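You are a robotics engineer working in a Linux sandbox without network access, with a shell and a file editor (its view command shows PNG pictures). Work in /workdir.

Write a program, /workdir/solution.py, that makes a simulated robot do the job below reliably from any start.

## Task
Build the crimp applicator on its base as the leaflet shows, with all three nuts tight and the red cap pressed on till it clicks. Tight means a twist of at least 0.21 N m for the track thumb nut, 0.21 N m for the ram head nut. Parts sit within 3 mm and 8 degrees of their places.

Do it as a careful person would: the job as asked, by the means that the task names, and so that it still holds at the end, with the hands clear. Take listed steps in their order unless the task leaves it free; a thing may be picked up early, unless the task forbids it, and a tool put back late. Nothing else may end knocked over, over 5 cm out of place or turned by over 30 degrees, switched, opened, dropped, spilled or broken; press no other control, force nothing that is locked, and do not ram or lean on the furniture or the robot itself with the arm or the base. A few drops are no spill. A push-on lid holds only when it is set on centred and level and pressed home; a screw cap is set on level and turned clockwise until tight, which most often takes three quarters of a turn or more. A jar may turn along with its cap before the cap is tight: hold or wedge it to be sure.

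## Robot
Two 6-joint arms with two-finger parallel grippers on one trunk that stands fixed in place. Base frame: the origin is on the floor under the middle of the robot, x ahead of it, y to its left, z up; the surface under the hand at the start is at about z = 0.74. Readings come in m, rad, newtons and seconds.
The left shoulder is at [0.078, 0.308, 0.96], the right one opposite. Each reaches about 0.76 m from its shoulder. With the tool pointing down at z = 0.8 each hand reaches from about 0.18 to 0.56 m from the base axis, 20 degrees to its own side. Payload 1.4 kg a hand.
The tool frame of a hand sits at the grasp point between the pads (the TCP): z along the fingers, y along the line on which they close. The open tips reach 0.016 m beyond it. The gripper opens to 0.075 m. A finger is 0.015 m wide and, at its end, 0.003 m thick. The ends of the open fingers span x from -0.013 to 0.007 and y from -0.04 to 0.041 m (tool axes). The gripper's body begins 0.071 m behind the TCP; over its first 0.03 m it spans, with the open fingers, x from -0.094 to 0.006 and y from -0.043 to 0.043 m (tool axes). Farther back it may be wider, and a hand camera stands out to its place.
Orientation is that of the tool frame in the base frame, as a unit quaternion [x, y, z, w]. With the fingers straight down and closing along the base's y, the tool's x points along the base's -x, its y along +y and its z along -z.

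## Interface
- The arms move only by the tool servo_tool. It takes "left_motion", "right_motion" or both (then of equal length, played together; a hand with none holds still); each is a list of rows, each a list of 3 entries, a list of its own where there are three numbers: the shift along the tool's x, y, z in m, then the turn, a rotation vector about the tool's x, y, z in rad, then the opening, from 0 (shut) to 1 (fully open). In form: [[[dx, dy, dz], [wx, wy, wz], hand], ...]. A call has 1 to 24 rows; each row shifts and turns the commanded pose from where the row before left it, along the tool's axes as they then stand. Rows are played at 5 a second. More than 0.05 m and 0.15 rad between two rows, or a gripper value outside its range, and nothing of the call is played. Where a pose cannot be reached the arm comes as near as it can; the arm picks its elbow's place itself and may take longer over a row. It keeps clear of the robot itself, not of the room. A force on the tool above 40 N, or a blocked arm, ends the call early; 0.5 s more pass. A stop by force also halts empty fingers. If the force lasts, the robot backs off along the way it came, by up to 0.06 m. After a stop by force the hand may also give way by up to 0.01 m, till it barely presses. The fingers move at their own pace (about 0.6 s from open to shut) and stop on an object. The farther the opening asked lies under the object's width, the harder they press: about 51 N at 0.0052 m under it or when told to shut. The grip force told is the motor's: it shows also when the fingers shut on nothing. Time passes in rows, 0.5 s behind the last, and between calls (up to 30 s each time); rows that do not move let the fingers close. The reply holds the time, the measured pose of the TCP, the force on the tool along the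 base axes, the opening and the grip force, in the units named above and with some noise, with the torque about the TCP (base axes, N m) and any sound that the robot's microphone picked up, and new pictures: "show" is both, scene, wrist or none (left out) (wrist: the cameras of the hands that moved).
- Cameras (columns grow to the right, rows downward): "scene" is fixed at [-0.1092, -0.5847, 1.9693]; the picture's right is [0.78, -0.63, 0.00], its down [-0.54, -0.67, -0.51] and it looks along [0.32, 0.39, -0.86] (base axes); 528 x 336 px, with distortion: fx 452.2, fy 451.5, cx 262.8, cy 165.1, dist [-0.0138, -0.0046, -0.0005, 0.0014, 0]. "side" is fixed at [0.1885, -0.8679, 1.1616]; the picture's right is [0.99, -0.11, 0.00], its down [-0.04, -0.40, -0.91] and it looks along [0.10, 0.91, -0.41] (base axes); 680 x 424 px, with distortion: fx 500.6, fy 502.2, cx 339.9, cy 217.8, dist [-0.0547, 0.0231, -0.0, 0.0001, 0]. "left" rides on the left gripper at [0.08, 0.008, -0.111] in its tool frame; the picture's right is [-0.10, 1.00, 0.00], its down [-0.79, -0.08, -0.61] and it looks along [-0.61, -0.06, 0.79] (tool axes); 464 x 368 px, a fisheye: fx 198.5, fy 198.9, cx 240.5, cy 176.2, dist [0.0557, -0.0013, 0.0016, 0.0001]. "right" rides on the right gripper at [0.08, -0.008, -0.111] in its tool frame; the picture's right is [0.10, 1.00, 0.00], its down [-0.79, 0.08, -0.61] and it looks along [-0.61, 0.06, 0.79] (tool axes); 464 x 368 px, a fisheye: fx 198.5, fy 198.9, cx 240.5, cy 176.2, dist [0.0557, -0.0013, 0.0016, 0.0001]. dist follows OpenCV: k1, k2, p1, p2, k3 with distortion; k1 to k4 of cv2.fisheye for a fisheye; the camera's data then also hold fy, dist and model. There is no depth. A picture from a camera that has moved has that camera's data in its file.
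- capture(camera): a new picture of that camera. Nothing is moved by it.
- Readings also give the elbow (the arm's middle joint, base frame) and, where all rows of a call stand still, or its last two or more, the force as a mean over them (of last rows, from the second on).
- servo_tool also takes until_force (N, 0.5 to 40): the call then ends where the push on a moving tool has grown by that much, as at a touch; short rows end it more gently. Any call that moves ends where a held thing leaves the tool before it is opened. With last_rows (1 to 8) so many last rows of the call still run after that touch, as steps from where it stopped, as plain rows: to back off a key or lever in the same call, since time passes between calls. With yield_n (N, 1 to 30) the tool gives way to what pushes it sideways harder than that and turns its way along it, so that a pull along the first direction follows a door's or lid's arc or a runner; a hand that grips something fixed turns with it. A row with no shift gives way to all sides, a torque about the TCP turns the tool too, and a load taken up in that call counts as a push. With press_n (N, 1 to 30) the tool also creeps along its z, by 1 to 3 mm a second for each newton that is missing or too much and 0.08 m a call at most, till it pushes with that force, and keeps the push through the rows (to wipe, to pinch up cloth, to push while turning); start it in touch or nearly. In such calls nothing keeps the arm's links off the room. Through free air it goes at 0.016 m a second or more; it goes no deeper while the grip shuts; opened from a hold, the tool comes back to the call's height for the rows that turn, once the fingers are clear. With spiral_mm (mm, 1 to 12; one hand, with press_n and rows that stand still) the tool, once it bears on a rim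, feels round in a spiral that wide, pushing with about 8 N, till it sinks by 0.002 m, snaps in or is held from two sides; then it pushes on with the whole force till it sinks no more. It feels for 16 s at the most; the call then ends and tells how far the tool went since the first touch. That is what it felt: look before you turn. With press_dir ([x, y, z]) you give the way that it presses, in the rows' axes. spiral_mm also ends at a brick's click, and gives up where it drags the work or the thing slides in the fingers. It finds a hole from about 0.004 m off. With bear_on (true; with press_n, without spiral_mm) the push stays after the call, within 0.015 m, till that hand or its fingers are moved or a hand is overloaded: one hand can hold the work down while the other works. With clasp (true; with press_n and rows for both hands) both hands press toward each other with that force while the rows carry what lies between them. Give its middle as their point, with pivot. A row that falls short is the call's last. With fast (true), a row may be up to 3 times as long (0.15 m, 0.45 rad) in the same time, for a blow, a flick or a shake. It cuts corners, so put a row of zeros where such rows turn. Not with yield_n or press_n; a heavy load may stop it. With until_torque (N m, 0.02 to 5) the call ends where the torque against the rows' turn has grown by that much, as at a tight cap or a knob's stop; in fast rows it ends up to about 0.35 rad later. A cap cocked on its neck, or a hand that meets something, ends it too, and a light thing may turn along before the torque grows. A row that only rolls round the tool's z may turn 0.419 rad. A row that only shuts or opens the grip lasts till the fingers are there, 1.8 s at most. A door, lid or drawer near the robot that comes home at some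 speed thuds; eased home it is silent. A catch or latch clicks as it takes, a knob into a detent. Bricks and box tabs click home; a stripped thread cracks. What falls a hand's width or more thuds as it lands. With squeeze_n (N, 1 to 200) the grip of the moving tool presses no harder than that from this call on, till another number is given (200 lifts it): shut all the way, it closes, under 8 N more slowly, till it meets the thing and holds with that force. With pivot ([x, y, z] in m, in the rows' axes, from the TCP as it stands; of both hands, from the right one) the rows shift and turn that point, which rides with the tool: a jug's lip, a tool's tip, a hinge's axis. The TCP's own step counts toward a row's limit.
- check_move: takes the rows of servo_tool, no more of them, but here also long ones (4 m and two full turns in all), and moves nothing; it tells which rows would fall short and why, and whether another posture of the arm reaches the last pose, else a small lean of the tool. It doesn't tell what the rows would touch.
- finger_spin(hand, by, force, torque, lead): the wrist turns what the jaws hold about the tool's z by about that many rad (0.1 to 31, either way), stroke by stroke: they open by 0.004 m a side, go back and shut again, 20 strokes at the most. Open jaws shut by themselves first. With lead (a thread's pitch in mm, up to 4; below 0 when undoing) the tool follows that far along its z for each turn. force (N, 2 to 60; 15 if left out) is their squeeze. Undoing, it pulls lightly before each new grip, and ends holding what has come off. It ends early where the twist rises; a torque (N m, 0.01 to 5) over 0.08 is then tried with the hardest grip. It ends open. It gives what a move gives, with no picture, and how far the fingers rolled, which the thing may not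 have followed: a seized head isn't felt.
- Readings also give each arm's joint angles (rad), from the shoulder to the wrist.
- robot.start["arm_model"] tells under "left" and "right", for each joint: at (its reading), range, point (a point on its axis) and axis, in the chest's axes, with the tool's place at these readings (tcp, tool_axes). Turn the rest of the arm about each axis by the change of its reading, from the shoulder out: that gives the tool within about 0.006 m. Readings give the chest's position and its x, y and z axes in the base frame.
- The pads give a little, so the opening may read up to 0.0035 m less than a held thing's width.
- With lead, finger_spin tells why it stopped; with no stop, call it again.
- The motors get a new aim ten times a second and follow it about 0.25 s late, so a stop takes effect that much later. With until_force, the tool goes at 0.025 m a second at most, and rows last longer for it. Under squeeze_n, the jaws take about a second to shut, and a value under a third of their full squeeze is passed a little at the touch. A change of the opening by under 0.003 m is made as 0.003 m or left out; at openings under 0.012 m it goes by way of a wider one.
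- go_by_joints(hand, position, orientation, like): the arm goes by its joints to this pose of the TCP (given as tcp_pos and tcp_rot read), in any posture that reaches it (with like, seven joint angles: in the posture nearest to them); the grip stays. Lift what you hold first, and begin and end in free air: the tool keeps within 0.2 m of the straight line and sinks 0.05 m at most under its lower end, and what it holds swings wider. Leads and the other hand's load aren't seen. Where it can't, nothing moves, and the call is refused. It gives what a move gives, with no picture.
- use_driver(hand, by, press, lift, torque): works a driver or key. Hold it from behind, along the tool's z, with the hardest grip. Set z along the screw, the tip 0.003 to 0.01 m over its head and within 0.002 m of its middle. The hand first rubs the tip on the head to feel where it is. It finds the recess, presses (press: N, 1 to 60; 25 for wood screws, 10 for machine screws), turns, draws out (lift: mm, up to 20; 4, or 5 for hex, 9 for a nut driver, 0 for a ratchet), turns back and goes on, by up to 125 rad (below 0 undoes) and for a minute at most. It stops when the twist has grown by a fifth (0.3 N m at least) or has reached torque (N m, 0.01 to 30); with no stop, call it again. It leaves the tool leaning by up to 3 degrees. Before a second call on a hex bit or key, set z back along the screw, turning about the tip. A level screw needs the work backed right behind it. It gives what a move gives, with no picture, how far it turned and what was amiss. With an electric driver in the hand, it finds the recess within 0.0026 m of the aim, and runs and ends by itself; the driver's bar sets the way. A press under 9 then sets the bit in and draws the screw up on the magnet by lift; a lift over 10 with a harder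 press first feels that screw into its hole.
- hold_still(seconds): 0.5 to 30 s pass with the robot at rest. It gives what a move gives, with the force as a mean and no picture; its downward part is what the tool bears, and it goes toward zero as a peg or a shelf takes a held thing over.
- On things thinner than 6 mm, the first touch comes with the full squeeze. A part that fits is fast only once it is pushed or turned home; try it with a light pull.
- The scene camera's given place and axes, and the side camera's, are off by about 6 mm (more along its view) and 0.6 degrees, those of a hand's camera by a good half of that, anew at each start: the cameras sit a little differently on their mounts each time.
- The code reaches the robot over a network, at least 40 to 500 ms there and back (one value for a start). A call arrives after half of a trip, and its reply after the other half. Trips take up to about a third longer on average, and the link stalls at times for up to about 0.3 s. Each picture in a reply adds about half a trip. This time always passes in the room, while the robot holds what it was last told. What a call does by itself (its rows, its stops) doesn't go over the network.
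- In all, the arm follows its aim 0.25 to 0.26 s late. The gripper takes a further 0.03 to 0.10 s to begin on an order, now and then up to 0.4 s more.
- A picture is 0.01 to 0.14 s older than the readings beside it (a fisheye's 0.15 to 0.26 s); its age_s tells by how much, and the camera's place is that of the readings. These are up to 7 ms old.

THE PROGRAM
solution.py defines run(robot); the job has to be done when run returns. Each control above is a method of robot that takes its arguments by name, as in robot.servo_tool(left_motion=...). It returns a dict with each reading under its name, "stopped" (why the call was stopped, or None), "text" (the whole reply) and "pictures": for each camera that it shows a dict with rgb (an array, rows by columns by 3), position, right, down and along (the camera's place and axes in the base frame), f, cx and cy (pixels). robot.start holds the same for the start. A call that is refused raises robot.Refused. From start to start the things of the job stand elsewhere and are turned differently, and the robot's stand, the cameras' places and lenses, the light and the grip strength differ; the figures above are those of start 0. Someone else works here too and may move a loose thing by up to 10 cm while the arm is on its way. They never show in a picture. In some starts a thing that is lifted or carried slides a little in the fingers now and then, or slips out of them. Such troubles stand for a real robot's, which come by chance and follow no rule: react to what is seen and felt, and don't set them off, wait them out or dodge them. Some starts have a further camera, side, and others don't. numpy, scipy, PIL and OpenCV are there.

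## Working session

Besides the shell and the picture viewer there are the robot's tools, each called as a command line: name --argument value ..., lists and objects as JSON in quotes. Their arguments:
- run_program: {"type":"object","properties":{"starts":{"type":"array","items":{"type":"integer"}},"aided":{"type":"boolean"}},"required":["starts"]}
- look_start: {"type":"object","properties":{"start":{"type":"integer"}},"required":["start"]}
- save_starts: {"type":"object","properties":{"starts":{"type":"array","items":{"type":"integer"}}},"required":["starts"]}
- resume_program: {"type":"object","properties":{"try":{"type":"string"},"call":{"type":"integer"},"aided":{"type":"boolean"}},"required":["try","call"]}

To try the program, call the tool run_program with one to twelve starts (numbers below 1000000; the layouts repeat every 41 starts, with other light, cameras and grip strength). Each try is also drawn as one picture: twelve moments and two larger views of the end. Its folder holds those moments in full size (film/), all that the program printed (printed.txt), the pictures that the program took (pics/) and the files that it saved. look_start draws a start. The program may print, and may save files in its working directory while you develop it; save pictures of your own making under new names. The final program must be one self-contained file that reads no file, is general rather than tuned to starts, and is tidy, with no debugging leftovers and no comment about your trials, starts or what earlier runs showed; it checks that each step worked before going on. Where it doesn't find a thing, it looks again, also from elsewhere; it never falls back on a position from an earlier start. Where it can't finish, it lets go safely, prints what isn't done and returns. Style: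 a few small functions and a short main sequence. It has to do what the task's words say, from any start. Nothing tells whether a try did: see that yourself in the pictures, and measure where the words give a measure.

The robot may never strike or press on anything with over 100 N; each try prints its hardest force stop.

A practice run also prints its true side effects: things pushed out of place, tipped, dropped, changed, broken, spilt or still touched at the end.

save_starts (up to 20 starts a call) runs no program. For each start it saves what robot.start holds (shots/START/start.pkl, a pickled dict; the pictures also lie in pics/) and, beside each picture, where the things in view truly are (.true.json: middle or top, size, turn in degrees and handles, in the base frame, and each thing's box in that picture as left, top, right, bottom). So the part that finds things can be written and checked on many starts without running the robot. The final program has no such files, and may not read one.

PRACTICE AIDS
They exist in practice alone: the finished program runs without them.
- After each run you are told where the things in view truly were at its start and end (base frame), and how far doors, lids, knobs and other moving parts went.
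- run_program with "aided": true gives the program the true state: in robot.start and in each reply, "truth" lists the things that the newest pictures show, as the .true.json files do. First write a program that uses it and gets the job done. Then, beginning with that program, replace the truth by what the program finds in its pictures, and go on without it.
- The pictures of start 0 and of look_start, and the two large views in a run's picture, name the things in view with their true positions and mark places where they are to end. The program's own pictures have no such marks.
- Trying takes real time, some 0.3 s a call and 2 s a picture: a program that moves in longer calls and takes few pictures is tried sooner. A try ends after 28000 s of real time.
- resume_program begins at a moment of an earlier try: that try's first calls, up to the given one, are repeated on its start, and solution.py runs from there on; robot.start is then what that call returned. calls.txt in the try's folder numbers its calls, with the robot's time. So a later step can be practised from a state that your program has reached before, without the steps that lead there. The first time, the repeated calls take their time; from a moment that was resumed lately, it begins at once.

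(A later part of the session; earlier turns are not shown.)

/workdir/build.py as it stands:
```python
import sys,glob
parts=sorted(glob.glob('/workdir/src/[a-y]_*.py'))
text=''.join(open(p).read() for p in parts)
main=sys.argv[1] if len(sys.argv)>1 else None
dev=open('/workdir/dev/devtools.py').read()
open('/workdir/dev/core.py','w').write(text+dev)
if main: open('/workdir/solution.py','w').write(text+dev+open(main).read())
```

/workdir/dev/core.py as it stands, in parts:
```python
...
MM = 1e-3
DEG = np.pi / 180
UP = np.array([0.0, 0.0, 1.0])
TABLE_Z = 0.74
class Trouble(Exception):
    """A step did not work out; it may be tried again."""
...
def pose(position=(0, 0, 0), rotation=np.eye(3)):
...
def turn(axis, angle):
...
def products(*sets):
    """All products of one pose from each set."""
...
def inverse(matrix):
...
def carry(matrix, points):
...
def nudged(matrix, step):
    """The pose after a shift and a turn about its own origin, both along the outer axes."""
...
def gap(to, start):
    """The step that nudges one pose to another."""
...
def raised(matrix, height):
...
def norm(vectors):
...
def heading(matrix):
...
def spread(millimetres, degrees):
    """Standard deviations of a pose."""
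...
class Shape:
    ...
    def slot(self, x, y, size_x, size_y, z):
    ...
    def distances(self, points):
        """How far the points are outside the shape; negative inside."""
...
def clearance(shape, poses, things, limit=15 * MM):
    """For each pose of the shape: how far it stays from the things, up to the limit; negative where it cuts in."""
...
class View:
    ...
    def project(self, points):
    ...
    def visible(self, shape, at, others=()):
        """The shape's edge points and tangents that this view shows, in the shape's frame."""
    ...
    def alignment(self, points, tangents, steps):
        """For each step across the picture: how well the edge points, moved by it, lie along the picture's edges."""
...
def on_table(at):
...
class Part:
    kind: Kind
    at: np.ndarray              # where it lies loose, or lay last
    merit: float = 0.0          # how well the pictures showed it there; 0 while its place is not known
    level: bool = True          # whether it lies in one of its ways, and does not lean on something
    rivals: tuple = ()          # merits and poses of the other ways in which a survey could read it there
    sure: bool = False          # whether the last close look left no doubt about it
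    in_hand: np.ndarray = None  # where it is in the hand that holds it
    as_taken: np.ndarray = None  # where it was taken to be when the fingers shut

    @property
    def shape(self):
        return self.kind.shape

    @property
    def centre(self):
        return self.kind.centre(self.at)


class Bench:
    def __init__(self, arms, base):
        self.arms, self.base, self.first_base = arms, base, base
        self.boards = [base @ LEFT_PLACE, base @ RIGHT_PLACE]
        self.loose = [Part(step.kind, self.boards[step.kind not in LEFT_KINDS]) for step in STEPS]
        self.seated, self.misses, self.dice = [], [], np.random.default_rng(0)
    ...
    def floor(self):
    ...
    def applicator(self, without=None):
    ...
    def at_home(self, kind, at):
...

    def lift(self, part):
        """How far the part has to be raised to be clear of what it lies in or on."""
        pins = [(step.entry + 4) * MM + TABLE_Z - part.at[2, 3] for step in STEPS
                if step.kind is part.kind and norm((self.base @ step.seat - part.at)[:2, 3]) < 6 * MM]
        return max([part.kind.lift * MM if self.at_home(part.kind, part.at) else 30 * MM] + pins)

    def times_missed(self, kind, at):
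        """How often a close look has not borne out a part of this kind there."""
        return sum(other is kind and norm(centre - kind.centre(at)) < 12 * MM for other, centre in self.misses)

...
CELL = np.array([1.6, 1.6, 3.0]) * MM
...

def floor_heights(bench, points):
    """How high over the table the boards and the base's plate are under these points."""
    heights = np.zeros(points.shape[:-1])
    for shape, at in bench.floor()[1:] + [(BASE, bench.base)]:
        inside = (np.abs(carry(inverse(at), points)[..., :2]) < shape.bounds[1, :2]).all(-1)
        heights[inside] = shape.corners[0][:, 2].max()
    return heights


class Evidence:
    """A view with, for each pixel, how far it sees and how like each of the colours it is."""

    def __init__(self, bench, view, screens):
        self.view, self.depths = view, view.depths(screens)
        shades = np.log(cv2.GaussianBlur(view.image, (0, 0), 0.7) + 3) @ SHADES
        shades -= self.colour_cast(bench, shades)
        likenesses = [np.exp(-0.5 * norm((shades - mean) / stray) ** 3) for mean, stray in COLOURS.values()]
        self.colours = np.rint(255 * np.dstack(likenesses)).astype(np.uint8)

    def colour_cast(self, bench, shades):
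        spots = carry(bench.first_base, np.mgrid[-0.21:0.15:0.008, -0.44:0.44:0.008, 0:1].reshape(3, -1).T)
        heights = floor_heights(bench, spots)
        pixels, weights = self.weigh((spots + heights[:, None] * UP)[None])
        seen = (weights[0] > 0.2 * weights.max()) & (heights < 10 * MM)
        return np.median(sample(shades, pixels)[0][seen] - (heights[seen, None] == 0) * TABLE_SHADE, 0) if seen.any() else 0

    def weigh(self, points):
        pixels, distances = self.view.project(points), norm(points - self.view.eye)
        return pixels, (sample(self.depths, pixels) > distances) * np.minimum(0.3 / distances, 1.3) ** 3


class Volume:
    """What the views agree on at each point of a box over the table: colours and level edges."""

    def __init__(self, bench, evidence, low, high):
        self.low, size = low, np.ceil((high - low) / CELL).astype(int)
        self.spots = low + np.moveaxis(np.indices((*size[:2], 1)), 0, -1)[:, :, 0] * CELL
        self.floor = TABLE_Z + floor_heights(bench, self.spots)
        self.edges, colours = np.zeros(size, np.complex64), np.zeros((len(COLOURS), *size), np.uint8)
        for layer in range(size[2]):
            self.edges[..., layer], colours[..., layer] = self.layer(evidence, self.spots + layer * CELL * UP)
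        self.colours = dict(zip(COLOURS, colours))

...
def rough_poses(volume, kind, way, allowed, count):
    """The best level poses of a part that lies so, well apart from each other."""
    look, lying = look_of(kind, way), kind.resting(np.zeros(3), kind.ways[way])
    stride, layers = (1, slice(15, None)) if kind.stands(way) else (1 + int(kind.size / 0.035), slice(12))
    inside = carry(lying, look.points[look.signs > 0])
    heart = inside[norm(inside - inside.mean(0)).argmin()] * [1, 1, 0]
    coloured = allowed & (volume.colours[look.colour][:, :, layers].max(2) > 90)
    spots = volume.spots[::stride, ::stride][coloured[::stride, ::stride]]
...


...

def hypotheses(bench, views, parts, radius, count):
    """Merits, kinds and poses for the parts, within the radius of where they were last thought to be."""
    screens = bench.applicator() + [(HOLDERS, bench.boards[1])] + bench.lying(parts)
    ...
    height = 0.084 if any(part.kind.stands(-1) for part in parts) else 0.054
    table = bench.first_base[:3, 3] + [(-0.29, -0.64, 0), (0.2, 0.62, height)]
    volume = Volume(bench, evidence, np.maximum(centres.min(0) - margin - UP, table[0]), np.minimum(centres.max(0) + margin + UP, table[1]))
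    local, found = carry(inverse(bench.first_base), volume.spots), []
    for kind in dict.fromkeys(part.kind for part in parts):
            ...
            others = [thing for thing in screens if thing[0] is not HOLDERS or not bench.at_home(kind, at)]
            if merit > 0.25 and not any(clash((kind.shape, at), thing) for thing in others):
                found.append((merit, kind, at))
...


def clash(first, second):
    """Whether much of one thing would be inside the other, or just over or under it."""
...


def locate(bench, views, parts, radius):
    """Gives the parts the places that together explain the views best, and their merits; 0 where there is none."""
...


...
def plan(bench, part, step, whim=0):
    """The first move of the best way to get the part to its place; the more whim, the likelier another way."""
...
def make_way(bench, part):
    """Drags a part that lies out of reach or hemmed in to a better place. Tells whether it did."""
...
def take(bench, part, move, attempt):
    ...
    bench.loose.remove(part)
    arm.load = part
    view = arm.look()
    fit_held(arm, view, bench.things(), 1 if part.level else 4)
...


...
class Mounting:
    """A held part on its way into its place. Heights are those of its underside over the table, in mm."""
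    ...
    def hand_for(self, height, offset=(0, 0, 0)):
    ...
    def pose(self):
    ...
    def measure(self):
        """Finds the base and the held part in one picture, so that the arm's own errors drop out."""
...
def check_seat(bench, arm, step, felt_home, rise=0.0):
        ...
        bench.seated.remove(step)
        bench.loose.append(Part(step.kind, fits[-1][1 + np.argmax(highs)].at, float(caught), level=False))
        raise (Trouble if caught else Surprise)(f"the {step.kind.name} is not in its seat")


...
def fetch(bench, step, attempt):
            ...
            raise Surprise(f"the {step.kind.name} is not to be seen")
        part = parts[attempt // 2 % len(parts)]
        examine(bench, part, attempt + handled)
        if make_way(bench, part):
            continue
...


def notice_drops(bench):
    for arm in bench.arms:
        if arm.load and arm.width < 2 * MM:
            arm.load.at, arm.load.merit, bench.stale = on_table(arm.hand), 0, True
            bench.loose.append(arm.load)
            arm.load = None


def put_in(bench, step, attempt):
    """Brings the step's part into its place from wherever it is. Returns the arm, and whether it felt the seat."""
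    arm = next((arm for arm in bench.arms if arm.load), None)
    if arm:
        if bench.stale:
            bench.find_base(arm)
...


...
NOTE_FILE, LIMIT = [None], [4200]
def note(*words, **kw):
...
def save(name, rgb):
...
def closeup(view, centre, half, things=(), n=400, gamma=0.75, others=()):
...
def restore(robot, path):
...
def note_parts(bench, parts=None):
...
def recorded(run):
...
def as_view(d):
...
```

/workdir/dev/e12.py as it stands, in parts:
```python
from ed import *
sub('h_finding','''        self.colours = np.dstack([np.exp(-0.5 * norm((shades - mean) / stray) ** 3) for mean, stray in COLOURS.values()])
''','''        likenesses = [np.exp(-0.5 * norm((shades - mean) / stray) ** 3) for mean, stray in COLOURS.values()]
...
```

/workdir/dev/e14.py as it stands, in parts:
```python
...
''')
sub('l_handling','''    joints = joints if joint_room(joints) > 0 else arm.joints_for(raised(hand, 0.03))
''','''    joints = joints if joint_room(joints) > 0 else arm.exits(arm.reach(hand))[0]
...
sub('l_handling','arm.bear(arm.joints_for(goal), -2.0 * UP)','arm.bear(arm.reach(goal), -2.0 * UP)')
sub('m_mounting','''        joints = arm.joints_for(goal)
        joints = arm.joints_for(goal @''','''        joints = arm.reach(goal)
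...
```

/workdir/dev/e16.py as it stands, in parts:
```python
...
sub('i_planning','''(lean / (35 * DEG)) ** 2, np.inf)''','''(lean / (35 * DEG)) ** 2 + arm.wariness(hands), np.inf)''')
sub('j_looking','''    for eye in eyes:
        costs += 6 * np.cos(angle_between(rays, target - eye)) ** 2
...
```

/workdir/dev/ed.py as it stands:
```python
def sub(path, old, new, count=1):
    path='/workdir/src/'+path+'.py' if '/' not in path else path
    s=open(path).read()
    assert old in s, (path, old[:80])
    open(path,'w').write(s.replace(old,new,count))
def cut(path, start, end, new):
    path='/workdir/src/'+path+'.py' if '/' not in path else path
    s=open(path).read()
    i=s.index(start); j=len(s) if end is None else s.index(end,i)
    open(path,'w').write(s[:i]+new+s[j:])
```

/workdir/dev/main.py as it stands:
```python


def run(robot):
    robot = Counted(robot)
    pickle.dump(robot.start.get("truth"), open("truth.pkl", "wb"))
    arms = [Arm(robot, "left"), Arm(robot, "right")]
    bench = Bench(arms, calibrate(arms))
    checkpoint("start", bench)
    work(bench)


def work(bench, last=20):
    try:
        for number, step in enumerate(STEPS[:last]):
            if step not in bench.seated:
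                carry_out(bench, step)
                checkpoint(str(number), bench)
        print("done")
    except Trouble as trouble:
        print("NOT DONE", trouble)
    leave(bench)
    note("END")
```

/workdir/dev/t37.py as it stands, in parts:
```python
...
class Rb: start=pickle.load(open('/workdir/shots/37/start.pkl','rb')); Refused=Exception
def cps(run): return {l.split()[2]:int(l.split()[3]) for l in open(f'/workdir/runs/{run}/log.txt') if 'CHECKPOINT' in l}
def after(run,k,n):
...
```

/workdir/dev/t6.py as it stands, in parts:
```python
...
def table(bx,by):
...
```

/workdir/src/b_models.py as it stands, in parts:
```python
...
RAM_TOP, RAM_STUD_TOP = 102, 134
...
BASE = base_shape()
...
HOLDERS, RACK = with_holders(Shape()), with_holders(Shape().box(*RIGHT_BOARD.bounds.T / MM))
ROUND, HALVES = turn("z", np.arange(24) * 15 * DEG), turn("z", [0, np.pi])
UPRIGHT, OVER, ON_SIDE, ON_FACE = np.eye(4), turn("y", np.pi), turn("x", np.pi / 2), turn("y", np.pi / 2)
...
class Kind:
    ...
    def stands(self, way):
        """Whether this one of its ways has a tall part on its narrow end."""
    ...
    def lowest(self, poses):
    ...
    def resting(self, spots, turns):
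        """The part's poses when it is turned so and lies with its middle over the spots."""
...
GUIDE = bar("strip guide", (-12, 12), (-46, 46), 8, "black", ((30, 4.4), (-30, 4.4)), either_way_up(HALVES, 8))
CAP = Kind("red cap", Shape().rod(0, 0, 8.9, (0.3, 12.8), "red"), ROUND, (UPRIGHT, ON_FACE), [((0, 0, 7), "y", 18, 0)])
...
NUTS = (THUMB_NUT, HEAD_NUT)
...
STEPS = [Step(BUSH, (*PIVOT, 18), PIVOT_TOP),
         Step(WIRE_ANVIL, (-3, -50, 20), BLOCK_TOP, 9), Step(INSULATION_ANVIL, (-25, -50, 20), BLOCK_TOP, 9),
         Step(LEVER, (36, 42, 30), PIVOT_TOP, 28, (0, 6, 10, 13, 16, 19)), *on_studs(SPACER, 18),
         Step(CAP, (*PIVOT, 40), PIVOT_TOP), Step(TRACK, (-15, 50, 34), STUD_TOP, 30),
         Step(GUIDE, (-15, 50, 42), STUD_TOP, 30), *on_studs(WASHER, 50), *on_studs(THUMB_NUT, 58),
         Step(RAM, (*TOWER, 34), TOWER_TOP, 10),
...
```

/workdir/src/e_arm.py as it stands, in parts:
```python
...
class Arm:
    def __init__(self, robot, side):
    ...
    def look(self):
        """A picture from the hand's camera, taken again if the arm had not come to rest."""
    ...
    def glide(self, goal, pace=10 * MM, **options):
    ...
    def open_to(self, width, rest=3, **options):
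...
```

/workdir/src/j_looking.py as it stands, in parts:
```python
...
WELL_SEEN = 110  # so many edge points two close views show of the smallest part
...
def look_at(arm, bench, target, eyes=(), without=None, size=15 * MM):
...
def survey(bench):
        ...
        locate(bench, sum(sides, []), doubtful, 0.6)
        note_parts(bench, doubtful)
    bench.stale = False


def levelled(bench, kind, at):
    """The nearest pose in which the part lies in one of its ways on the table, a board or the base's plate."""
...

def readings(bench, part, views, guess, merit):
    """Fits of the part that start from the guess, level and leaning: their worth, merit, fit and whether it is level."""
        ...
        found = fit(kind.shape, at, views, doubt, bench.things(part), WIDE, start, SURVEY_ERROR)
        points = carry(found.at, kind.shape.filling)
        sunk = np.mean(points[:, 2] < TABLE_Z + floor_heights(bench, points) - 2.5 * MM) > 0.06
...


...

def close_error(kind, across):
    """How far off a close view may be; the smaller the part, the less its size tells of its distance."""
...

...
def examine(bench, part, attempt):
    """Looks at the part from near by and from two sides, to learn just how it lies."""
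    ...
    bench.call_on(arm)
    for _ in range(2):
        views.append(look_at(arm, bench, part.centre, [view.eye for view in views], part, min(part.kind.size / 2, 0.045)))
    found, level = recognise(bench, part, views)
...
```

View /workdir/v/a.png

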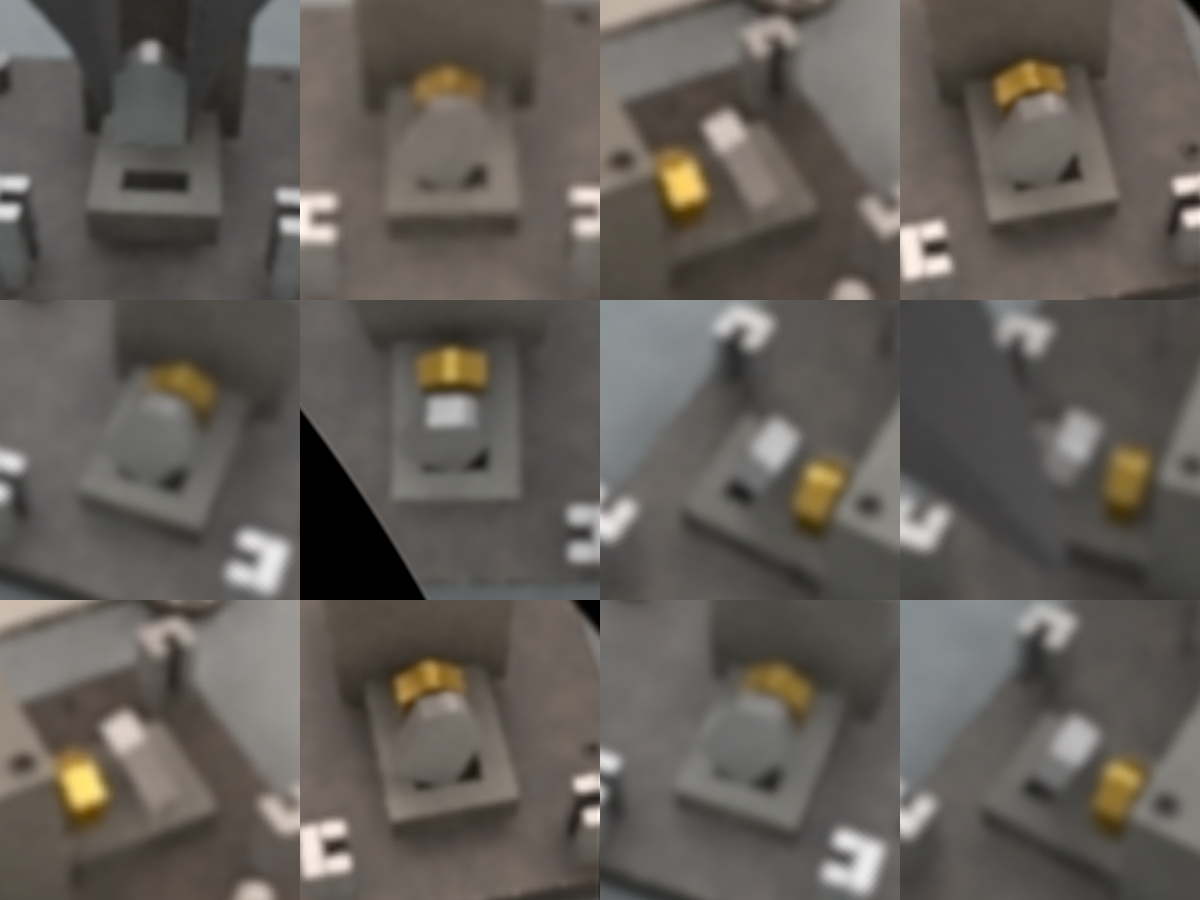

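```bash
cd /workdir; ls -d runs/04[0-9]_* | wc -l; for f in runs/0[34][0-9]_*/log.txt; do awk -v f=$f '/STEP/{s=$0} /held thing left/{print f, "|", s, "|", substr(p,1,40)} {p=$0}' $f; done | sed 's/runs\///; s/\/log.txt//' | cut -c1-150; sed -n 46,222p src/b_models.py
```

```text
43
036_start30 |  192 STEP 1 wire anvil attempt 2 |  196    ['heard: thud, thud']
038_start37 | 1163 STEP 19 head nut attempt 2 | 1163 STEP 19 head nut attempt 2
038_start37 | 1188 STEP 19 head nut attempt 4 | 1188 STEP 19 head nut attempt 4
041_start10 |  | 
042_start10 |  | 
045_start26 | 1007 STEP 17 insulation dial attempt 0 | 1021   held 0.56 like 0.79 81 [ 0.6   0.
046_start15 | 1466 STEP 11 thumb nut attempt 0 | 1692    stroke 75 total 5.81 0 [ 2.51 -6
046_start40 |  766 STEP 0 pivot bush attempt 1 |  950   lifted [-1.98  1.1  27.15  0.2   
047_start2 |  272 STEP 3 feed lever attempt 0 |  311   lifted [-0.59 -0.57 32.6  -0.32  
047_start25 |  589 STEP 11 thumb nut attempt 0 |  606   lifted [-1.4   0.28 34.45  0.12  
048_start81 | 1127 STEP 16 wire dial attempt 0 | 1141   held 0.45 like 0.64 101 [-0.56  0
049_start41 | 1019 STEP 15 insulation crimper attempt 0 | 1034   held 0.35 like 0.56 36 [ 0.6   0.
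049_start41 | 1204 STEP 19 head nut attempt 0 | 1220   held 0.37 like 0.71 89 [ 0.19  0.
049_start47 |  274 STEP 2 insulation anvil attempt 0 |  297   TRUE error [ 1.64 -0.65 -0.45]
def with_holders(shape):
    return (shape.box((55, 101), (64.5, 110.5), (8, 44), "blue").box((80, 104), (-107.5, 32.5), (8, 42), "blue")
            .box((8, 32), (-101.5, 26.5), (8, 18), "blue").box((-48, -28), (-106.5, -18.5), (8, 24), "blue"))


HOLDERS, RACK = with_holders(Shape()), with_holders(Shape().box(*RIGHT_BOARD.bounds.T / MM))

ROUND, HALVES = turn("z", np.arange(24) * 15 * DEG), turn("z", [0, np.pi])
UPRIGHT, OVER, ON_SIDE, ON_FACE = np.eye(4), turn("y", np.pi), turn("x", np.pi / 2), turn("y", np.pi / 2)


@dataclass(eq=False)
class Kind:
    """A sort of part: z is up when it sits in its place, and 0 at its underside."""
    name: str
    shape: Shape
    alike: np.ndarray  # the poses in which it looks and works as it does unturned
    rests: tuple       # the ways in which it lies still on a table
    pinches: tuple     # where fingers take it: point, closing axis, width, cost
    lift: float = 30   # how far it is raised to be clear of a holder
    weight: float = 0  # in N, where it is enough to bend the arm
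    slop: int = 2      # by how many steps of tilt it may lean when let go of, and still settle as meant
    odd: tuple = ()    # further ways in which it may be found, but is never set down

    @property
    def is_round(self):
        return len(self.alike) >= len(ROUND)

    @property
    def size(self):
        return norm(np.ptp(self.shape.bounds, axis=0))

    @property
    def is_tall(self):
        return self.shape.bounds[1, 2] > 50 * MM

    @property
    def ways(self):
        return *self.rests, *self.odd

    def stands(self, way):
        """Whether this one of its ways has a tall part on its narrow end."""
        return self.is_tall and self.ways[way] is UPRIGHT

    def centre(self, poses):
        return poses[..., :3, :] @ np.r_[self.shape.bounds.mean(0), 1]

    def lowest(self, poses):
        return carry(poses, self.shape.vertices)[..., 2].min(-1)

    def resting(self, spots, turns):
        """The part's poses when it is turned so and lies with its middle over the spots."""
        middle = self.centre(turns)
        return pose(spots) @ shift(-middle[..., 0], -middle[..., 1], -self.lowest(turns)) @ turns

    def squared(self, at):
        """The same pose of a round part, with its y axis level."""
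        return at @ turn("z", np.arctan2(-at[2, 1], -at[2, 0])) if self.is_round else at


def either_way_up(alike, height):
    return products(alike, [UPRIGHT, shift(z=height * MM) @ OVER])


def ring(name, radius, height, colour, rests=(UPRIGHT,)):
    shape = Shape().rod(0, 0, radius, (0.5, height - 0.5), colour, 4.2)
    return Kind(name, shape, either_way_up(ROUND, height), rests, [((0, 0, height / 2), "y", 2 * radius, 0)])


def dial(name, radius, colour):
    shape = Shape().rod(0, 0, radius, (0.9, 9.2), colour, 4.1)
    return Kind(name, shape, ROUND, (UPRIGHT,), [((0, 0, 5), "y", 2 * radius, 0)])


def nut(name, colour, capped):
    rim = 15.3 if capped else 14.7
    shape = Shape().rod(0, 0, 8.6, (0.4, 6.3), colour).rod(0, 0, 14, (6.3, rim), colour).circle(0, 0, 4.2, 0.4)
    if capped:
        cap = [(r * np.cos(a), r * np.sin(a), z) for a in np.arange(12) * np.pi / 6 for r, z in ((14, rim), (12, 18.8))]
        shape.solid(cap, colour, False).circle(0, 0, 12, 18.8)
    else:
        shape.circle(0, 0, 4.2, rim)
    return Kind(name, shape, ROUND, (UPRIGHT, OVER, ON_FACE), [((0, 0, 10.5), "y", 27.5, 0)], odd=(turn("y", 47.5 * DEG),))


def bar(name, xs, ys, height, colour, holes, alike, weight=0.0):
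    shape = Shape().box(xs, ys, (0.15, height - 0.15), colour)
    for (y, radius), z in itertools.product(holes, (0.15, height - 0.15)):
        shape.circle(0, y, radius, z)
    pinches = [((sum(xs) / 2, sum(ys) / 2 + y, height / 2), "x", xs[1] - xs[0], abs(y) / 30) for y in (0, -12, 12)]
    return Kind(name, shape, alike, (UPRIGHT,), pinches, weight=weight)


def anvil(name, colour):
    profile = ((-9, 0.9), (9, 0.9), (-9, 20.7), (9, 20.7), (-1.6, 25.8), (1.6, 25.8))
    shape = Shape().solid([(x, y, z) for x in (-4, 4) for y, z in profile], colour)
    return Kind(name, shape, HALVES, (UPRIGHT, ON_FACE, ON_SIDE), [((0, 0, 19), "x", 8, 0), ((0, 0, 17), "y", 18, 0.3)], slop=1)


def crimper(name, colour):
    shape = Shape().box((-4.9, 4.9), (-12.9, 12.9), (44.2, 57.8), colour).box((-3.1, 3.1), (-8, 8), (0.5, 44.2), colour)
    return Kind(name, shape, HALVES, (ON_FACE,), [((0, 0, 51), "x", 10, 0), ((0, 0, 51), "y", 26, 0)], 52, 0.5, odd=(UPRIGHT,))


def ram():
    shape = Shape().box((-10, 10), (-10, 10), (1.5, 58), "silver").box((-66, 12), (-13.9, 13.9), (58.2, 67.8), "silver")
    shape.rod(0, 0, 3.7, (67.8, 99), "silver")
    for x, z in itertools.product((-35, -57), (58.2, 67.8)):
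        shape.slot(x, 0, 7, 17, z)
    pinches = [((-12, 0, 63), "y", 28, 0), ((-28, 0, 63), "y", 28, 0.5), ((0, 0, 80), "x", 7.5, 3), ((0, 0, 36), "x", 20, 1)]
    return Kind("ram", shape, UPRIGHT[None], (*turn("x", [86 * DEG, -86 * DEG]), turn("y", -45.3 * DEG)), pinches, 55, 3.4, 0)


def guard():
    shape = Shape().box((-2.5, 2.5), (-35.9, 35.9), (58.2, 69.9), "gold").box((-2.1, 2.1), (-35.8, 35.8), (0, 58.2))
    pinches = [((0, y, 63), "x", 5, abs(y) / 30) for y in (0, -12, 12)]
    return Kind("guard", shape, HALVES, (ON_FACE,), pinches, 35, odd=(UPRIGHT,))


BUSH, WASHER = ring("pivot bush", 12.3, 12, "gold", (UPRIGHT, ON_FACE)), ring("drag washer", 10.9, 8, "orange", (UPRIGHT, ON_FACE))
SPACER = ring("track spacer", 9.9, 16, "silver", (UPRIGHT, ON_FACE))
WIRE_ANVIL, INSULATION_ANVIL = anvil("wire anvil", "gold"), anvil("insulation anvil", "silver")
WIRE_CRIMPER, INSULATION_CRIMPER = crimper("wire crimper", "gold"), crimper("insulation crimper", "silver")
WIRE_DIAL, INSULATION_DIAL = dial("wire dial", 20.85, "black"), dial("insulation dial", 16.4, "orange")
THUMB_NUT, HEAD_NUT = nut("thumb nut", "black", False), nut("head nut", "silver", True)
LEVER = bar("feed lever", (-10, 10), (-38.2, 40.2), 10, "orange", ((28.2, 4.4), (-28.2, 3.36)), either_way_up(UPRIGHT, 10))
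TRACK = bar("feed track", (-20, 22), (-72, 50.3), 10, "silver", ((30, 4.3), (-30, 4.3)), UPRIGHT[None], 1.0)
GUIDE = bar("strip guide", (-12, 12), (-46, 46), 8, "black", ((30, 4.4), (-30, 4.4)), either_way_up(HALVES, 8))
CAP = Kind("red cap", Shape().rod(0, 0, 8.9, (0.3, 12.8), "red"), ROUND, (UPRIGHT, ON_FACE), [((0, 0, 7), "y", 18, 0)])
RAM, GUARD = ram(), guard()
NUTS = (THUMB_NUT, HEAD_NUT)
LEFT_KINDS = (BUSH, LEVER, SPACER, CAP, TRACK, GUIDE, WASHER, THUMB_NUT)
# Where parts stand in their holders on the right board.
HOMES = {kind: shift(*np.array(place) * MM) for kind, place in (
    (RAM, (78, 87.5, 9.8)), (GUARD, (-37.5, -63, 10)), (WIRE_CRIMPER, (92, -2.5, 9.9)), (INSULATION_CRIMPER, (92, -72.5, 9.9)),
    (WIRE_ANVIL, (20, -2.5, 10)), (INSULATION_ANVIL, (20, -72.5, 10)))}


HOVER = 14


@dataclass(eq=False)
class Step:
    """A line of the leaflet: the part, its place on the base, and its underside's height on meeting pin or slot."""
    kind: Kind
    place: tuple
    entry: float
    span: float = 0      # how far from its middle it meets them
    leans: tuple = (0,)  # the angles at which it goes on, for a hand that can't hold it level there

    @property
    def seat(self):
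        return shift(*np.array(self.place) * MM)

    @property
    def leanings(self):
        return turn("y", -np.array(self.leans) * DEG)

    @property
    def descent(self):
        return (self.entry + HOVER - self.place[2]) * MM


def on_studs(kind, height):
    return [Step(kind, (*stud, height), STUD_TOP) for stud in STUDS]


STEPS = [Step(BUSH, (*PIVOT, 18), PIVOT_TOP),
         Step(WIRE_ANVIL, (-3, -50, 20), BLOCK_TOP, 9), Step(INSULATION_ANVIL, (-25, -50, 20), BLOCK_TOP, 9),
         Step(LEVER, (36, 42, 30), PIVOT_TOP, 28, (0, 6, 10, 13, 16, 19)), *on_studs(SPACER, 18),
         Step(CAP, (*PIVOT, 40), PIVOT_TOP), Step(TRACK, (-15, 50, 34), STUD_TOP, 30),
         Step(GUIDE, (-15, 50, 42), STUD_TOP, 30), *on_studs(WASHER, 50), *on_studs(THUMB_NUT, 58),
         Step(RAM, (*TOWER, 34), TOWER_TOP, 10),
         Step(WIRE_CRIMPER, (-3, -50, 58), RAM_TOP, 8), Step(INSULATION_CRIMPER, (-25, -50, 58), RAM_TOP, 8),
         Step(WIRE_DIAL, (*TOWER, 102), RAM_STUD_TOP), Step(INSULATION_DIAL, (*TOWER, 112), RAM_STUD_TOP),
         Step(GUARD, (-48, -50, 18), CHANNEL_TOP, 36), Step(HEAD_NUT, (*TOWER, 122), RAM_STUD_TOP)]
RAM_STEP = next(step for step in STEPS if step.kind is RAM)
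```

```bash
cd /workdir; grep -n "^def \|^class " src/a_geometry.py | tr '\n' ' '; sed -n '/^def placed_planes/,$p' src/a_geometry.py; sed -n '/^def ray_entries/,/^def /p' src/a_geometry.py | head -5
```

```text
22:class Trouble(Exception): 26:class Surprise(Trouble): 32:def pose(position=(0, 0, 0), rotation=np.eye(3)): 39:def shift(x=0.0, y=0.0, z=0.0): 43:def turn(axis, angle): 52:def products(*sets): 60:def inverse(matrix): 64:def carry(matrix, points): 69:def nudged(matrix, step): 75:def gap(to, start): 81:def raised(matrix, height): 85:def norm(vectors): 89:def unit(vectors): 93:def angle_between(a, b): 97:def heading(matrix): 101:def spread(millimetres, degrees): 106:def swayed(at, frame, spreads): 115:class Shape: 219:def placed_planes(things): 224:def ray_entries(eye, points, planes, slack=0.0): 235:def hidden(eye, points, planes, slack=0.25 * MM): 239:def nearest_solid(shape, relative, points, limit): 250:def clearance(shape, poses, things, limit=15 * MM): def placed_planes(things):
    """The faces of all solids of the given (shape, pose) pairs in the room."""
    return np.concatenate([shape.planes @ inverse(at) for shape, at in things] + [np.zeros((0, Shape.FACES, 4))])


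def ray_entries(eye, points, planes, slack=0.0):
    """For each solid and each ray from the eye (or eyes) to a point: the share of the way at which it enters, or inf."""
    start = (planes[..., :3] @ np.atleast_2d(eye).T + planes[..., 3:] + slack).astype(np.float32)
    rate = planes[..., :3].astype(np.float32) @ (points - eye).astype(np.float32).T
    with np.errstate(divide="ignore", invalid="ignore"):
        share = -start / rate
    enter = np.where(rate < 0, share, 0).max(1)
    leave = np.where(rate >= 0, share, np.inf).min(1)
    return np.where(enter < leave, enter, np.inf)


def hidden(eye, points, planes, slack=0.25 * MM):
    return (ray_entries(eye, points, planes, slack) < 1).any(0)


def nearest_solid(shape, relative, points, limit):
    """For each relative pose: how near the points come to the shape's solids, up to the limit."""
    placed = carry(relative.astype(np.float32), points.astype(np.float32))
    rows, columns = np.nonzero(((placed > shape.bounds[0] - limit) & (placed < shape.bounds[1] + limit)).all(-1))
    placed, result = placed[rows, columns], np.full(len(relative), limit)
    for planes, corners in zip(shape.planes, shape.corners):
        near = ((placed > corners.min(0) - limit) & (placed < corners.max(0) + limit)).all(-1)
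        np.minimum.at(result, rows[near], (placed[near] @ planes[:, :3].T + planes[:, 3]).max(-1))
    return result


def clearance(shape, poses, things, limit=15 * MM):
    """For each pose of the shape: how far it stays from the things, up to the limit; negative where it cuts in."""
    result = np.full(len(poses), limit)
    for other, at in things:
        relative = inverse(at) @ poses
        corners = carry(relative, shape.vertices)
        near = ((corners.max(1) > other.bounds[0] - limit) & (corners.min(1) < other.bounds[1] + limit)).all(-1)
        near &= result > -3 * MM
        if near.any():
            distance = nearest_solid(other, relative[near], shape.probes, limit)
            if len(other.probes) < 3000:
                distance = np.minimum(distance, nearest_solid(shape, inverse(relative[near]), other.probes, limit))
            result[near] = np.minimum(result[near], distance)
    return result
def ray_entries(eye, points, planes, slack=0.0):
    """For each solid and each ray from the eye (or eyes) to a point: the share of the way at which it enters, or inf."""
    start = (planes[..., :3] @ np.atleast_2d(eye).T + planes[..., 3:] + slack).astype(np.float32)
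    rate = planes[..., :3].astype(np.float32) @ (points - eye).astype(np.float32).T
    with np.errstate(divide="ignore", invalid="ignore"):
```

```bash
cd /workdir; cat > dev/e17.py <<'E'
from ed import *
sub('g_bench','''    in_hand: np.ndarray = None ''','''    fell: np.ndarray = None     # where it came down on the applicator, if it did
    in_hand: np.ndarray = None ''')
sub('g_bench','''        return self.kind.centre(self.at)

''','''        return self.kind.centre(self.at)

    @property
    def is_perched(self):
        """Whether it is thought to be on the applicator, where it fell."""
        return self.fell is not None and norm((self.centre - self.kind.centre(self.fell))[:2]) < PERCH_RADIUS

''')
sub('g_bench','''@dataclass(eq=False)
class Part:''','''PERCH_RADIUS = 0.06


@dataclass(eq=False)
class Part:''')
cut('g_bench','    def lift(self, part):','    def times_missed','''    def steps_under(self, kind, at, radius=12 * MM):
        """The steps still to do whose pins or slot a part of their kind is on or over in this pose."""
        ways = {step: kind.centre(at) - kind.centre(self.base @ step.seat) for step in STEPS if step.kind is kind and step not in self.seated}
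        return [step for step, way in ways.items() if norm(way[:2]) < radius and way[2] > -2.5 * MM]

    def lift(self, part):
        """How far the part has to be raised to be clear of what it lies in or on."""
        pins = [(step.entry + 4) * MM + TABLE_Z - part.kind.lowest(part.at) for step in self.steps_under(part.kind, part.at)]
        return max([part.kind.lift * MM if self.at_home(part.kind, part.at) else 30 * MM] + pins)

''')
cut('h_finding','def floor_heights','class Evidence','''def floor_heights(bench, points):
    """How high over the table the boards, the base's plate or the applicator's broad tops are under these points."""
    heights = np.zeros(points.shape[:-1])
    for shape, at in bench.floor()[1:] + bench.applicator():
        local = carry(inverse(at), points)[..., :2]
        for low, high in ((corners.min(0), corners.max(0)) for corners in shape.corners if np.ptp(corners, axis=0)[:2].min() > 15 * MM):
            top = at[2, 3] + high[2] - TABLE_Z
            over = ((local > low[:2]) & (local < high[:2])).all(-1) & ((points[..., 2] > TABLE_Z + top) | (top < 19 * MM))
            heights = np.maximum(heights, over * top)
    return heights


''')
sub('h_finding','def __init__(self, bench, evidence, low, high):','def __init__(self, bench, evidence, low, high, top=0.0):')
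sub('h_finding','floor_heights(bench, self.spots)\n','floor_heights(bench, self.spots + top * UP)\n')
sub('h_finding','''    stride, layers = (1, slice(15, None)) if kind.stands(way) else (1 + int(kind.size / 0.035), slice(12))
''','''    stride, low, high = (1, 0.037, 0.08) if kind.stands(way) else (1 + int(kind.size / 0.035), -0.003, 0.033)
    heights = volume.low[2] + CELL[2] * np.arange(volume.edges.shape[2]) - volume.floor[..., None]
''')
sub('h_finding','''(volume.colours[look.colour][:, :, layers].max(2) > 90)''','''((volume.colours[look.colour] > 90) & (heights > low) & (heights < high)).any(2)''')
sub('h_finding','def hypotheses(bench, views, parts, radius, count):\n    """Merits, kinds and poses for the parts, within the radius of where they were last thought to be."""',
 'def hypotheses(bench, views, parts, radius, count, top=0.0):\n    """Merits, kinds and poses for the parts, within the radius of where they were thought to be, on tops so high at most."""')
sub('h_finding','(0.2, 0.62, height)]','(0.2, 0.62, height + top)]')
sub('h_finding','''    volume = Volume(bench, evidence, np.maximum(centres.min(0) - margin - UP, table[0]), np.minimum(centres.max(0) + margin + UP, table[1]))
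''','''    volume = Volume(bench, evidence, *np.clip([centres.min(0) - margin - UP, centres.max(0) + margin + UP], *table), top)
''')
sub('h_finding','''not any(clash((kind.shape, at), thing) for thing in others)''','''not any(clash((kind.shape, at), thing, bool(top) or thing[0] is BASE) for thing in others)''')
cut('h_finding','def clash','def locate','''def clash(first, second, may_stack=False):
    """Whether much of one thing would be inside the other, or just over or under it."""
    for (shape, at), (other, other_at) in ((first, second), (second, first)):
        points = carry(at, shape.filling)
        depths = [other.distances(carry(inverse(other_at), points + lift * MM * UP)) for lift in ((0,) if may_stack else (-7, 0, 7))]
        if np.mean(np.min(depths, 0) < -0.5 * MM) > 0.25:
            return True
    return False


''')
sub('j_looking','''        note_parts(bench, doubtful)
''','''        note_parts(bench, doubtful)
    for part in bench.loose:
        if part.fell is not None and part.merit < 0.75 and sum(kind is part.kind for kind, _ in bench.misses) % 2 == 0:
            part.at, part.merit, part.rivals = part.fell, 0.3, ()
''')
cut('j_looking','        points = carry(found.at, kind.shape.filling)','def close_error','''        if part.is_perched and any(clash((kind.shape, found.at), thing, True) for thing in bench.applicator()[1:] if kind is not GUIDE):
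            found.likeness = 0
        likelihood = 0.6 if is_sunk(bench, part, found.at) else 1 if level or part.is_perched else 0.87
        yield likelihood * found.merit * min(found.count / WELL_SEEN, 1) + 0.4 * merit, merit, found, level


def level_poses(bench, kind, centre):
    """The part's poses when it lies in any of its ways on what is under the centre."""
    spot = np.r_[centre[:2], TABLE_Z + floor_heights(bench, centre[None])[0]]
    return [at for way in kind.ways for at in kind.resting(spot, ROUND[:1 if kind.is_round and abs(way[2, 2]) > 0.9 else None] @ way)]


def caught_poses(bench, part):
    """The part's poses, straight and aslant, on the pins or in the slot over which it is."""
    kind, lean, poses = part.kind, min(12, 0.8 / part.kind.size) * DEG, []
    slants = [UPRIGHT] + [way @ turn("x", steps * lean) @ way.T for steps in (1, 2, 3, 4) for way in ROUND[::3]]
    turns = products(slants, turn("z", heading(bench.base) + lean * np.array([0] if kind.is_round else [-1, 0, 1])))
    for step in bench.steps_under(kind, part.at, 0.025):
        for height in np.arange(step.place[2], step.entry + 4, 5.6):
            poses += list(kind.resting(np.r_[kind.centre(bench.base @ step.seat)[:2], TABLE_Z + height * MM], turns))
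    return poses


def scanned(bench, part, views, poses):
    """The few among the poses, each shifted round about, whose edges lie best on those of the views."""
    choices, shifts = [], np.mgrid[-9:10, -9:10, -2.8:2.9:1.4].reshape(3, -1).T * MM
    for at in poses:
        scores, centre = np.zeros(len(shifts)), part.kind.centre(at)
        for view in views:
            points, tangents = (each[::1 + len(each) // 70] for each in view.visible(part.shape, at, bench.things(part)))
            if len(points) > 10:
                steps = view.project(centre + shifts) - view.project(centre)
                scores += view.alignment(carry(at, points), tangents @ at[:3, :3].T, steps) * min(len(points) / 30, 1)
        choices.append((scores.max(), pose(shifts[scores.argmax()]) @ at))
    return [at for _, at in sorted(choices, key=lambda choice: -choice[0])[:5]]


def first_guesses(bench, part, views):
    """Merits and poses from which to start fitting the part."""
    kind, known = part.kind, [(0.8 * merit, at) for merit, at in [(part.merit, part.at), *part.rivals]]
    radius, top = (PERCH_RADIUS, RAM_STUD_TOP * MM) if part.is_perched else (max(20 * MM, kind.size / 3), 0)
    found = [(merit, at) for merit, _, at in hypotheses(bench, views, [part], radius, 2, top)[:5]]
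    if part.is_perched:
        for at in scanned(bench, part, views, caught_poses(bench, part)) + scanned(bench, part, views, level_poses(bench, kind, part.centre)):
            known.append((max([0.25] + [merit for merit, other in found if norm(kind.centre(other) - kind.centre(at)) < kind.size / 3]), at))
    return found + known


def recognise(bench, part, views):
    """The fit that the close views bear out best among the part's ways to lie, and whether it is level in that one."""
    kind, rng = part.kind, np.random.default_rng(0)
    choices = [each for merit, guess in first_guesses(bench, part, views) for each in readings(bench, part, views, guess, merit)]
    for number in range(11):
        _, merit, found, level = max(choices, key=lambda choice: choice[0])
        if found.likeness < 0.7 and not bench.at_home(kind, found.at):
            middle, step = pose(kind.centre(found.at)), rng.normal(size=6) * spread(2, min(12, 0.8 / kind.size))
            guesses = [nudged(middle, step) @ inverse(middle) @ found.at]
            for guess in guesses if number else scanned(bench, part, views, level_poses(bench, kind, middle[:3, 3])):
                choices += readings(bench, part, views, guess, merit)
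    note("  choices", len(choices), [(round(float(c[0]), 2), round(float(c[2].support), 2), round(float(c[2].likeness), 2), "L" if c[3] else "f", int(np.arccos(np.clip(c[2].at[2, 2], -1, 1)) / DEG)) for c in sorted(choices, key=lambda c: -c[0])[:4]])
    return max(choices, key=lambda choice: choice[0])[2:]


''')
sub('j_looking','def readings(','''def is_sunk(bench, part, at):
    """Whether the part would cut into what is under it or beside it in this pose, other than its own pins or slot."""
    points = carry(at, part.shape.filling)
    things = [] if bench.at_home(part.kind, at) else [(HOLDERS, bench.boards[1])] + bench.applicator()
    cuts = np.mean(points[:, 2] < TABLE_Z + floor_heights(bench, points) - 2.5 * MM) > 0.06
    return (cuts or clearance(part.shape, at[None], things)[0] < -3.5 * MM) and not bench.steps_under(part.kind, at)


def readings(''')
sub('j_looking','''    for _ in range(2):
        views.append(look_at(arm, bench, part.centre''','''    for _ in range(2 + part.is_perched):
        views.append(look_at(arm, bench, part.centre''')
sub('l_handling','''    arm.load = part
    view''','''    arm.load, part.fell = part, None
    view''')
sub('m_mounting','''        bench.loose.append(Part(step.kind, fits[-1][1 + np.argmax(highs)].at, float(caught), level=False))
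''','''        at = fits[-1][1 + np.argmax(highs)].at
        bench.loose.append(Part(step.kind, at, 0.3, level=False, fell=at))
''')
sub('p_job','''        part = parts[attempt // 2 % len(parts)]
        examine(bench, part, attempt + handled)
''','''        part = next((part for part in parts if part.is_perched), parts[attempt // 2 % len(parts)])
        examine(bench, part, attempt + handled)
        off_seat = np.abs(gap(part.at @ part.kind.alike, bench.base @ step.seat) / spread(2.5, 8)).max(-1).min()
        if off_seat < 1 and attempt < 6 and step.kind not in (CAP, *NUTS):
            bench.loose.remove(part)
            bench.seated.append(step)
            raise Trouble(f"the {step.kind.name} has dropped into its seat")
''')
cut('p_job','def notice_drops','def put_in','''def notice_drops(bench):
    """Counts a part that has left the fingers as loose again, and notes where it came down if that was on the applicator."""
    for arm in bench.arms:
        if arm.load and arm.width < 2 * MM:
            part, arm.load, bench.stale = arm.load, None, True
            fall = raised(arm.hand @ part.in_hand, -np.arange(0, 0.4, 2 * MM))
            landings = fall[clearance(part.shape, fall, bench.applicator()) < MM]
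            part.at, part.merit, part.fell = (landings[0], 0.3, landings[0]) if len(landings) else (on_table(arm.hand), 0, None)
            part.level, part.rivals = False, ()
            bench.loose.append(part)


''')
E
cd dev; cp -r ../src ../src_bak_049; python e17.py; cd ..; python build.py dev/main.py; sed -n '/^def readings/,/^def level_poses/p' src/j_looking.py; grep -n "clash(" src/*.py | cut -c1-170
```

```text
def readings(bench, part, views, guess, merit):
    """Fits of the part that start from the guess, level and leaning: their worth, merit, fit and whether it is level."""
    kind, flat = part.kind, levelled(bench, part.kind, guess)
    over = (kind.centre(guess) - kind.centre(flat))[2] * (norm(gap(flat, guess)[3:]) < 8 * DEG)
    if bench.at_home(kind, guess):
        starts = [(guess, guess, spread((2, 2, 0.5), 1.5), True)]
    else:
        starts = [(flat, raised(flat, np.clip(over, -3 * MM, 3 * MM)), spread((3, 3, 0.5), (0.4, 0.4, 8)), True),
                  (guess, guess, spread(3, 8), False)]
    for at, start, doubt, level in starts:
        found = fit(kind.shape, at, views, doubt, bench.things(part), WIDE, start, SURVEY_ERROR)
        if part.is_perched and any(clash((kind.shape, found.at), thing, True) for thing in bench.applicator()[1:] if kind is not GUIDE):
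            found.likeness = 0
        likelihood = 0.6 if is_sunk(bench, part, found.at) else 1 if level or part.is_perched else 0.87
        yield likelihood * found.merit * min(found.count / WELL_SEEN, 1) + 0.4 * merit, merit, found, level


def level_poses(bench, kind, centre):
src/h_finding.py:209:            if merit > 0.25 and not any(clash((kind.shape, at), thing, bool(top) or thing[0] is BASE) for thing in others):
src/h_finding.py:214:def clash(first, second, may_stack=False):
src/h_finding.py:236:        if near and clash((kinds[i].shape, poses[i]), (kinds[j].shape, poses[j])):
src/j_looking.py:138:        if part.is_perched and any(clash((kind.shape, found.at), thing, True) for thing in bench.applicator()[1:] if kind is not GUIDE):
```

```bash
cd /workdir; cat > dev/e18.py <<'E'
from ed import *
cut('j_looking','        if part.is_perched and any(clash','        yield likelihood','''        sunk = is_sunk(bench, part, found.at)
        found.likeness *= not (sunk and part.is_perched)
        likelihood = 0.6 if sunk else 1 if level or part.is_perched else 0.87
''')
E
cd dev; python e18.py; cat > main_drop.py <<'E'


START = int(os.getcwd().split("start")[-1]) if "runs" in os.getcwd() else 0
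DROPPED, plain_go_in, DICE = set(), Mounting.go_in, np.random.default_rng(START)
LIMIT[0] = 7000


def dropping_go_in(self, last_try):
    number = STEPS.index(self.step)
    if number in DROPPED or (number + START) % 3:
        return plain_go_in(self, last_try)
    DROPPED.add(number)
    self.measure()
    height, offset = DICE.uniform(3, 14), np.r_[DICE.normal(size=2) * 1.5 * MM, 0]
    note("TESTDROP", self.step.kind.name, "h %.0f" % height, offset / MM)
    self.arm.glide(self.hand_for(self.step.entry + height, offset), pace=5 * MM)
    self.arm.open_to(self.arm.width + 12 * MM, rest=3)
    self.arm.glide(raised(self.arm.hand, 0.03), pace=8 * MM, free=False)
    self.arm.open_to(0, rest=2)
    raise Trouble("test drop")


Mounting.go_in = dropping_go_in
E
cat main.py >> main_drop.py; cd ..; python build.py dev/main_drop.py; cd dev; cat > t62.py <<'E'
from t37 import *
run='049_start47'; R=recorded(run); c=cps(run)
bench=restore(Rb,f'/workdir/runs/{run}/cp_1.pkl'); step=STEPS[2]
part=[p for p in bench.loose if p.kind is step.kind][0]
part.at=part.fell=raised(bench.base@step.seat,0.01); part.merit=0.3; part.level=False
views=[as_view(d) for d in R if d['call'] in (179,188,235)]
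t=time.time(); f,level=recognise(bench,part,views); print(time.time()-t,f.support,f.likeness,f.count,level,part.kind.centre(f.at),np.arccos(f.at[2,2])/DEG)
save('/workdir/v/a.png',np.hstack([closeup(v,part.kind.centre(f.at),0.03,[(part.shape,f.at)],300,others=bench.applicator()) for v in views]))
part.at,part.level=f.at,level
print(make_way(bench,part)); m=plan(bench,part,step); print(bench.lift(part))
# regression: ordinary parts
for run,k in (('049_start46',1),('049_start44',3),('049_start44',12),('049_start27',0)):
    bench=restore(Rb,f'/workdir/runs/{run}/cp_{k}.pkl'); step=STEPS[k+1]; part=sorted([p for p in bench.loose if p.kind is step.kind],key=lambda p:-p.merit)[0]
    views=[as_view(d) for d in after(run,k,2)]
    t=time.time(); f,level=recognise(bench,part,views); print(time.time()-t,step.kind.name,f.support,f.likeness)
E
OMP_NUM_THREADS=1 python t62.py
```

```text
   8   choices 62 [(1.06, 0.33, 0.48, 'f', 32), (1.05, 0.4, 0.4, 'f', 88), (1.03, 0.33, 0.46, 'f', 34), (1.0, 0.39, 0.37, 'f', 87)]
7.501769542694092 0.3342512432035374 0.4841609303544207 205 False [0.47 0.07 0.78] 32.496014440098776
False
  10 plan insulation anvil share 0.0 lean 0 10.2 [('right', 1, 0, -30.0, 0, [0.46, 0.07, 0.76], [0.0, 0.0, 1.0])]
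0.03
  13   choices 42 [(1.27, 0.48, 0.54, 'L', 0), (1.27, 0.46, 0.55, 'L', 0), (1.27, 0.47, 0.54, 'L', 0), (1.26, 0.47, 0.53, 'L', 0)]
1.829716682434082 insulation anvil 0.47676339522204475 0.53834939169717
  14   choices 10 [(1.57, 0.46, 0.79, 'L', 0), (1.56, 0.46, 0.8, 'L', 0), (1.41, 0.47, 0.79, 'f', 0), (1.4, 0.47, 0.79, 'f', 0)]
0.48224496841430664 track spacer 0.46211193382370874 0.7914170599603033
  16   choices 10 [(1.84, 0.64, 0.78, 'L', 1), (1.71, 0.64, 0.78, 'L', 1), (0.54, 0.18, 0.23, 'L', 85), (0.52, 0.22, 0.24, 'f', 83)]
1.1755037307739258 ram 0.6389479914311573 0.7788376919058866
  17   choices 12 [(1.61, 0.51, 0.71, 'L', 89), (1.48, 0.53, 0.72, 'f', 90), (1.48, 0.51, 0.71, 'L', 89), (1.34, 0.52, 0.72, 'f', 89)]
0.5289762020111084 wire anvil 0.5122903006505403 0.7103273603651259
```

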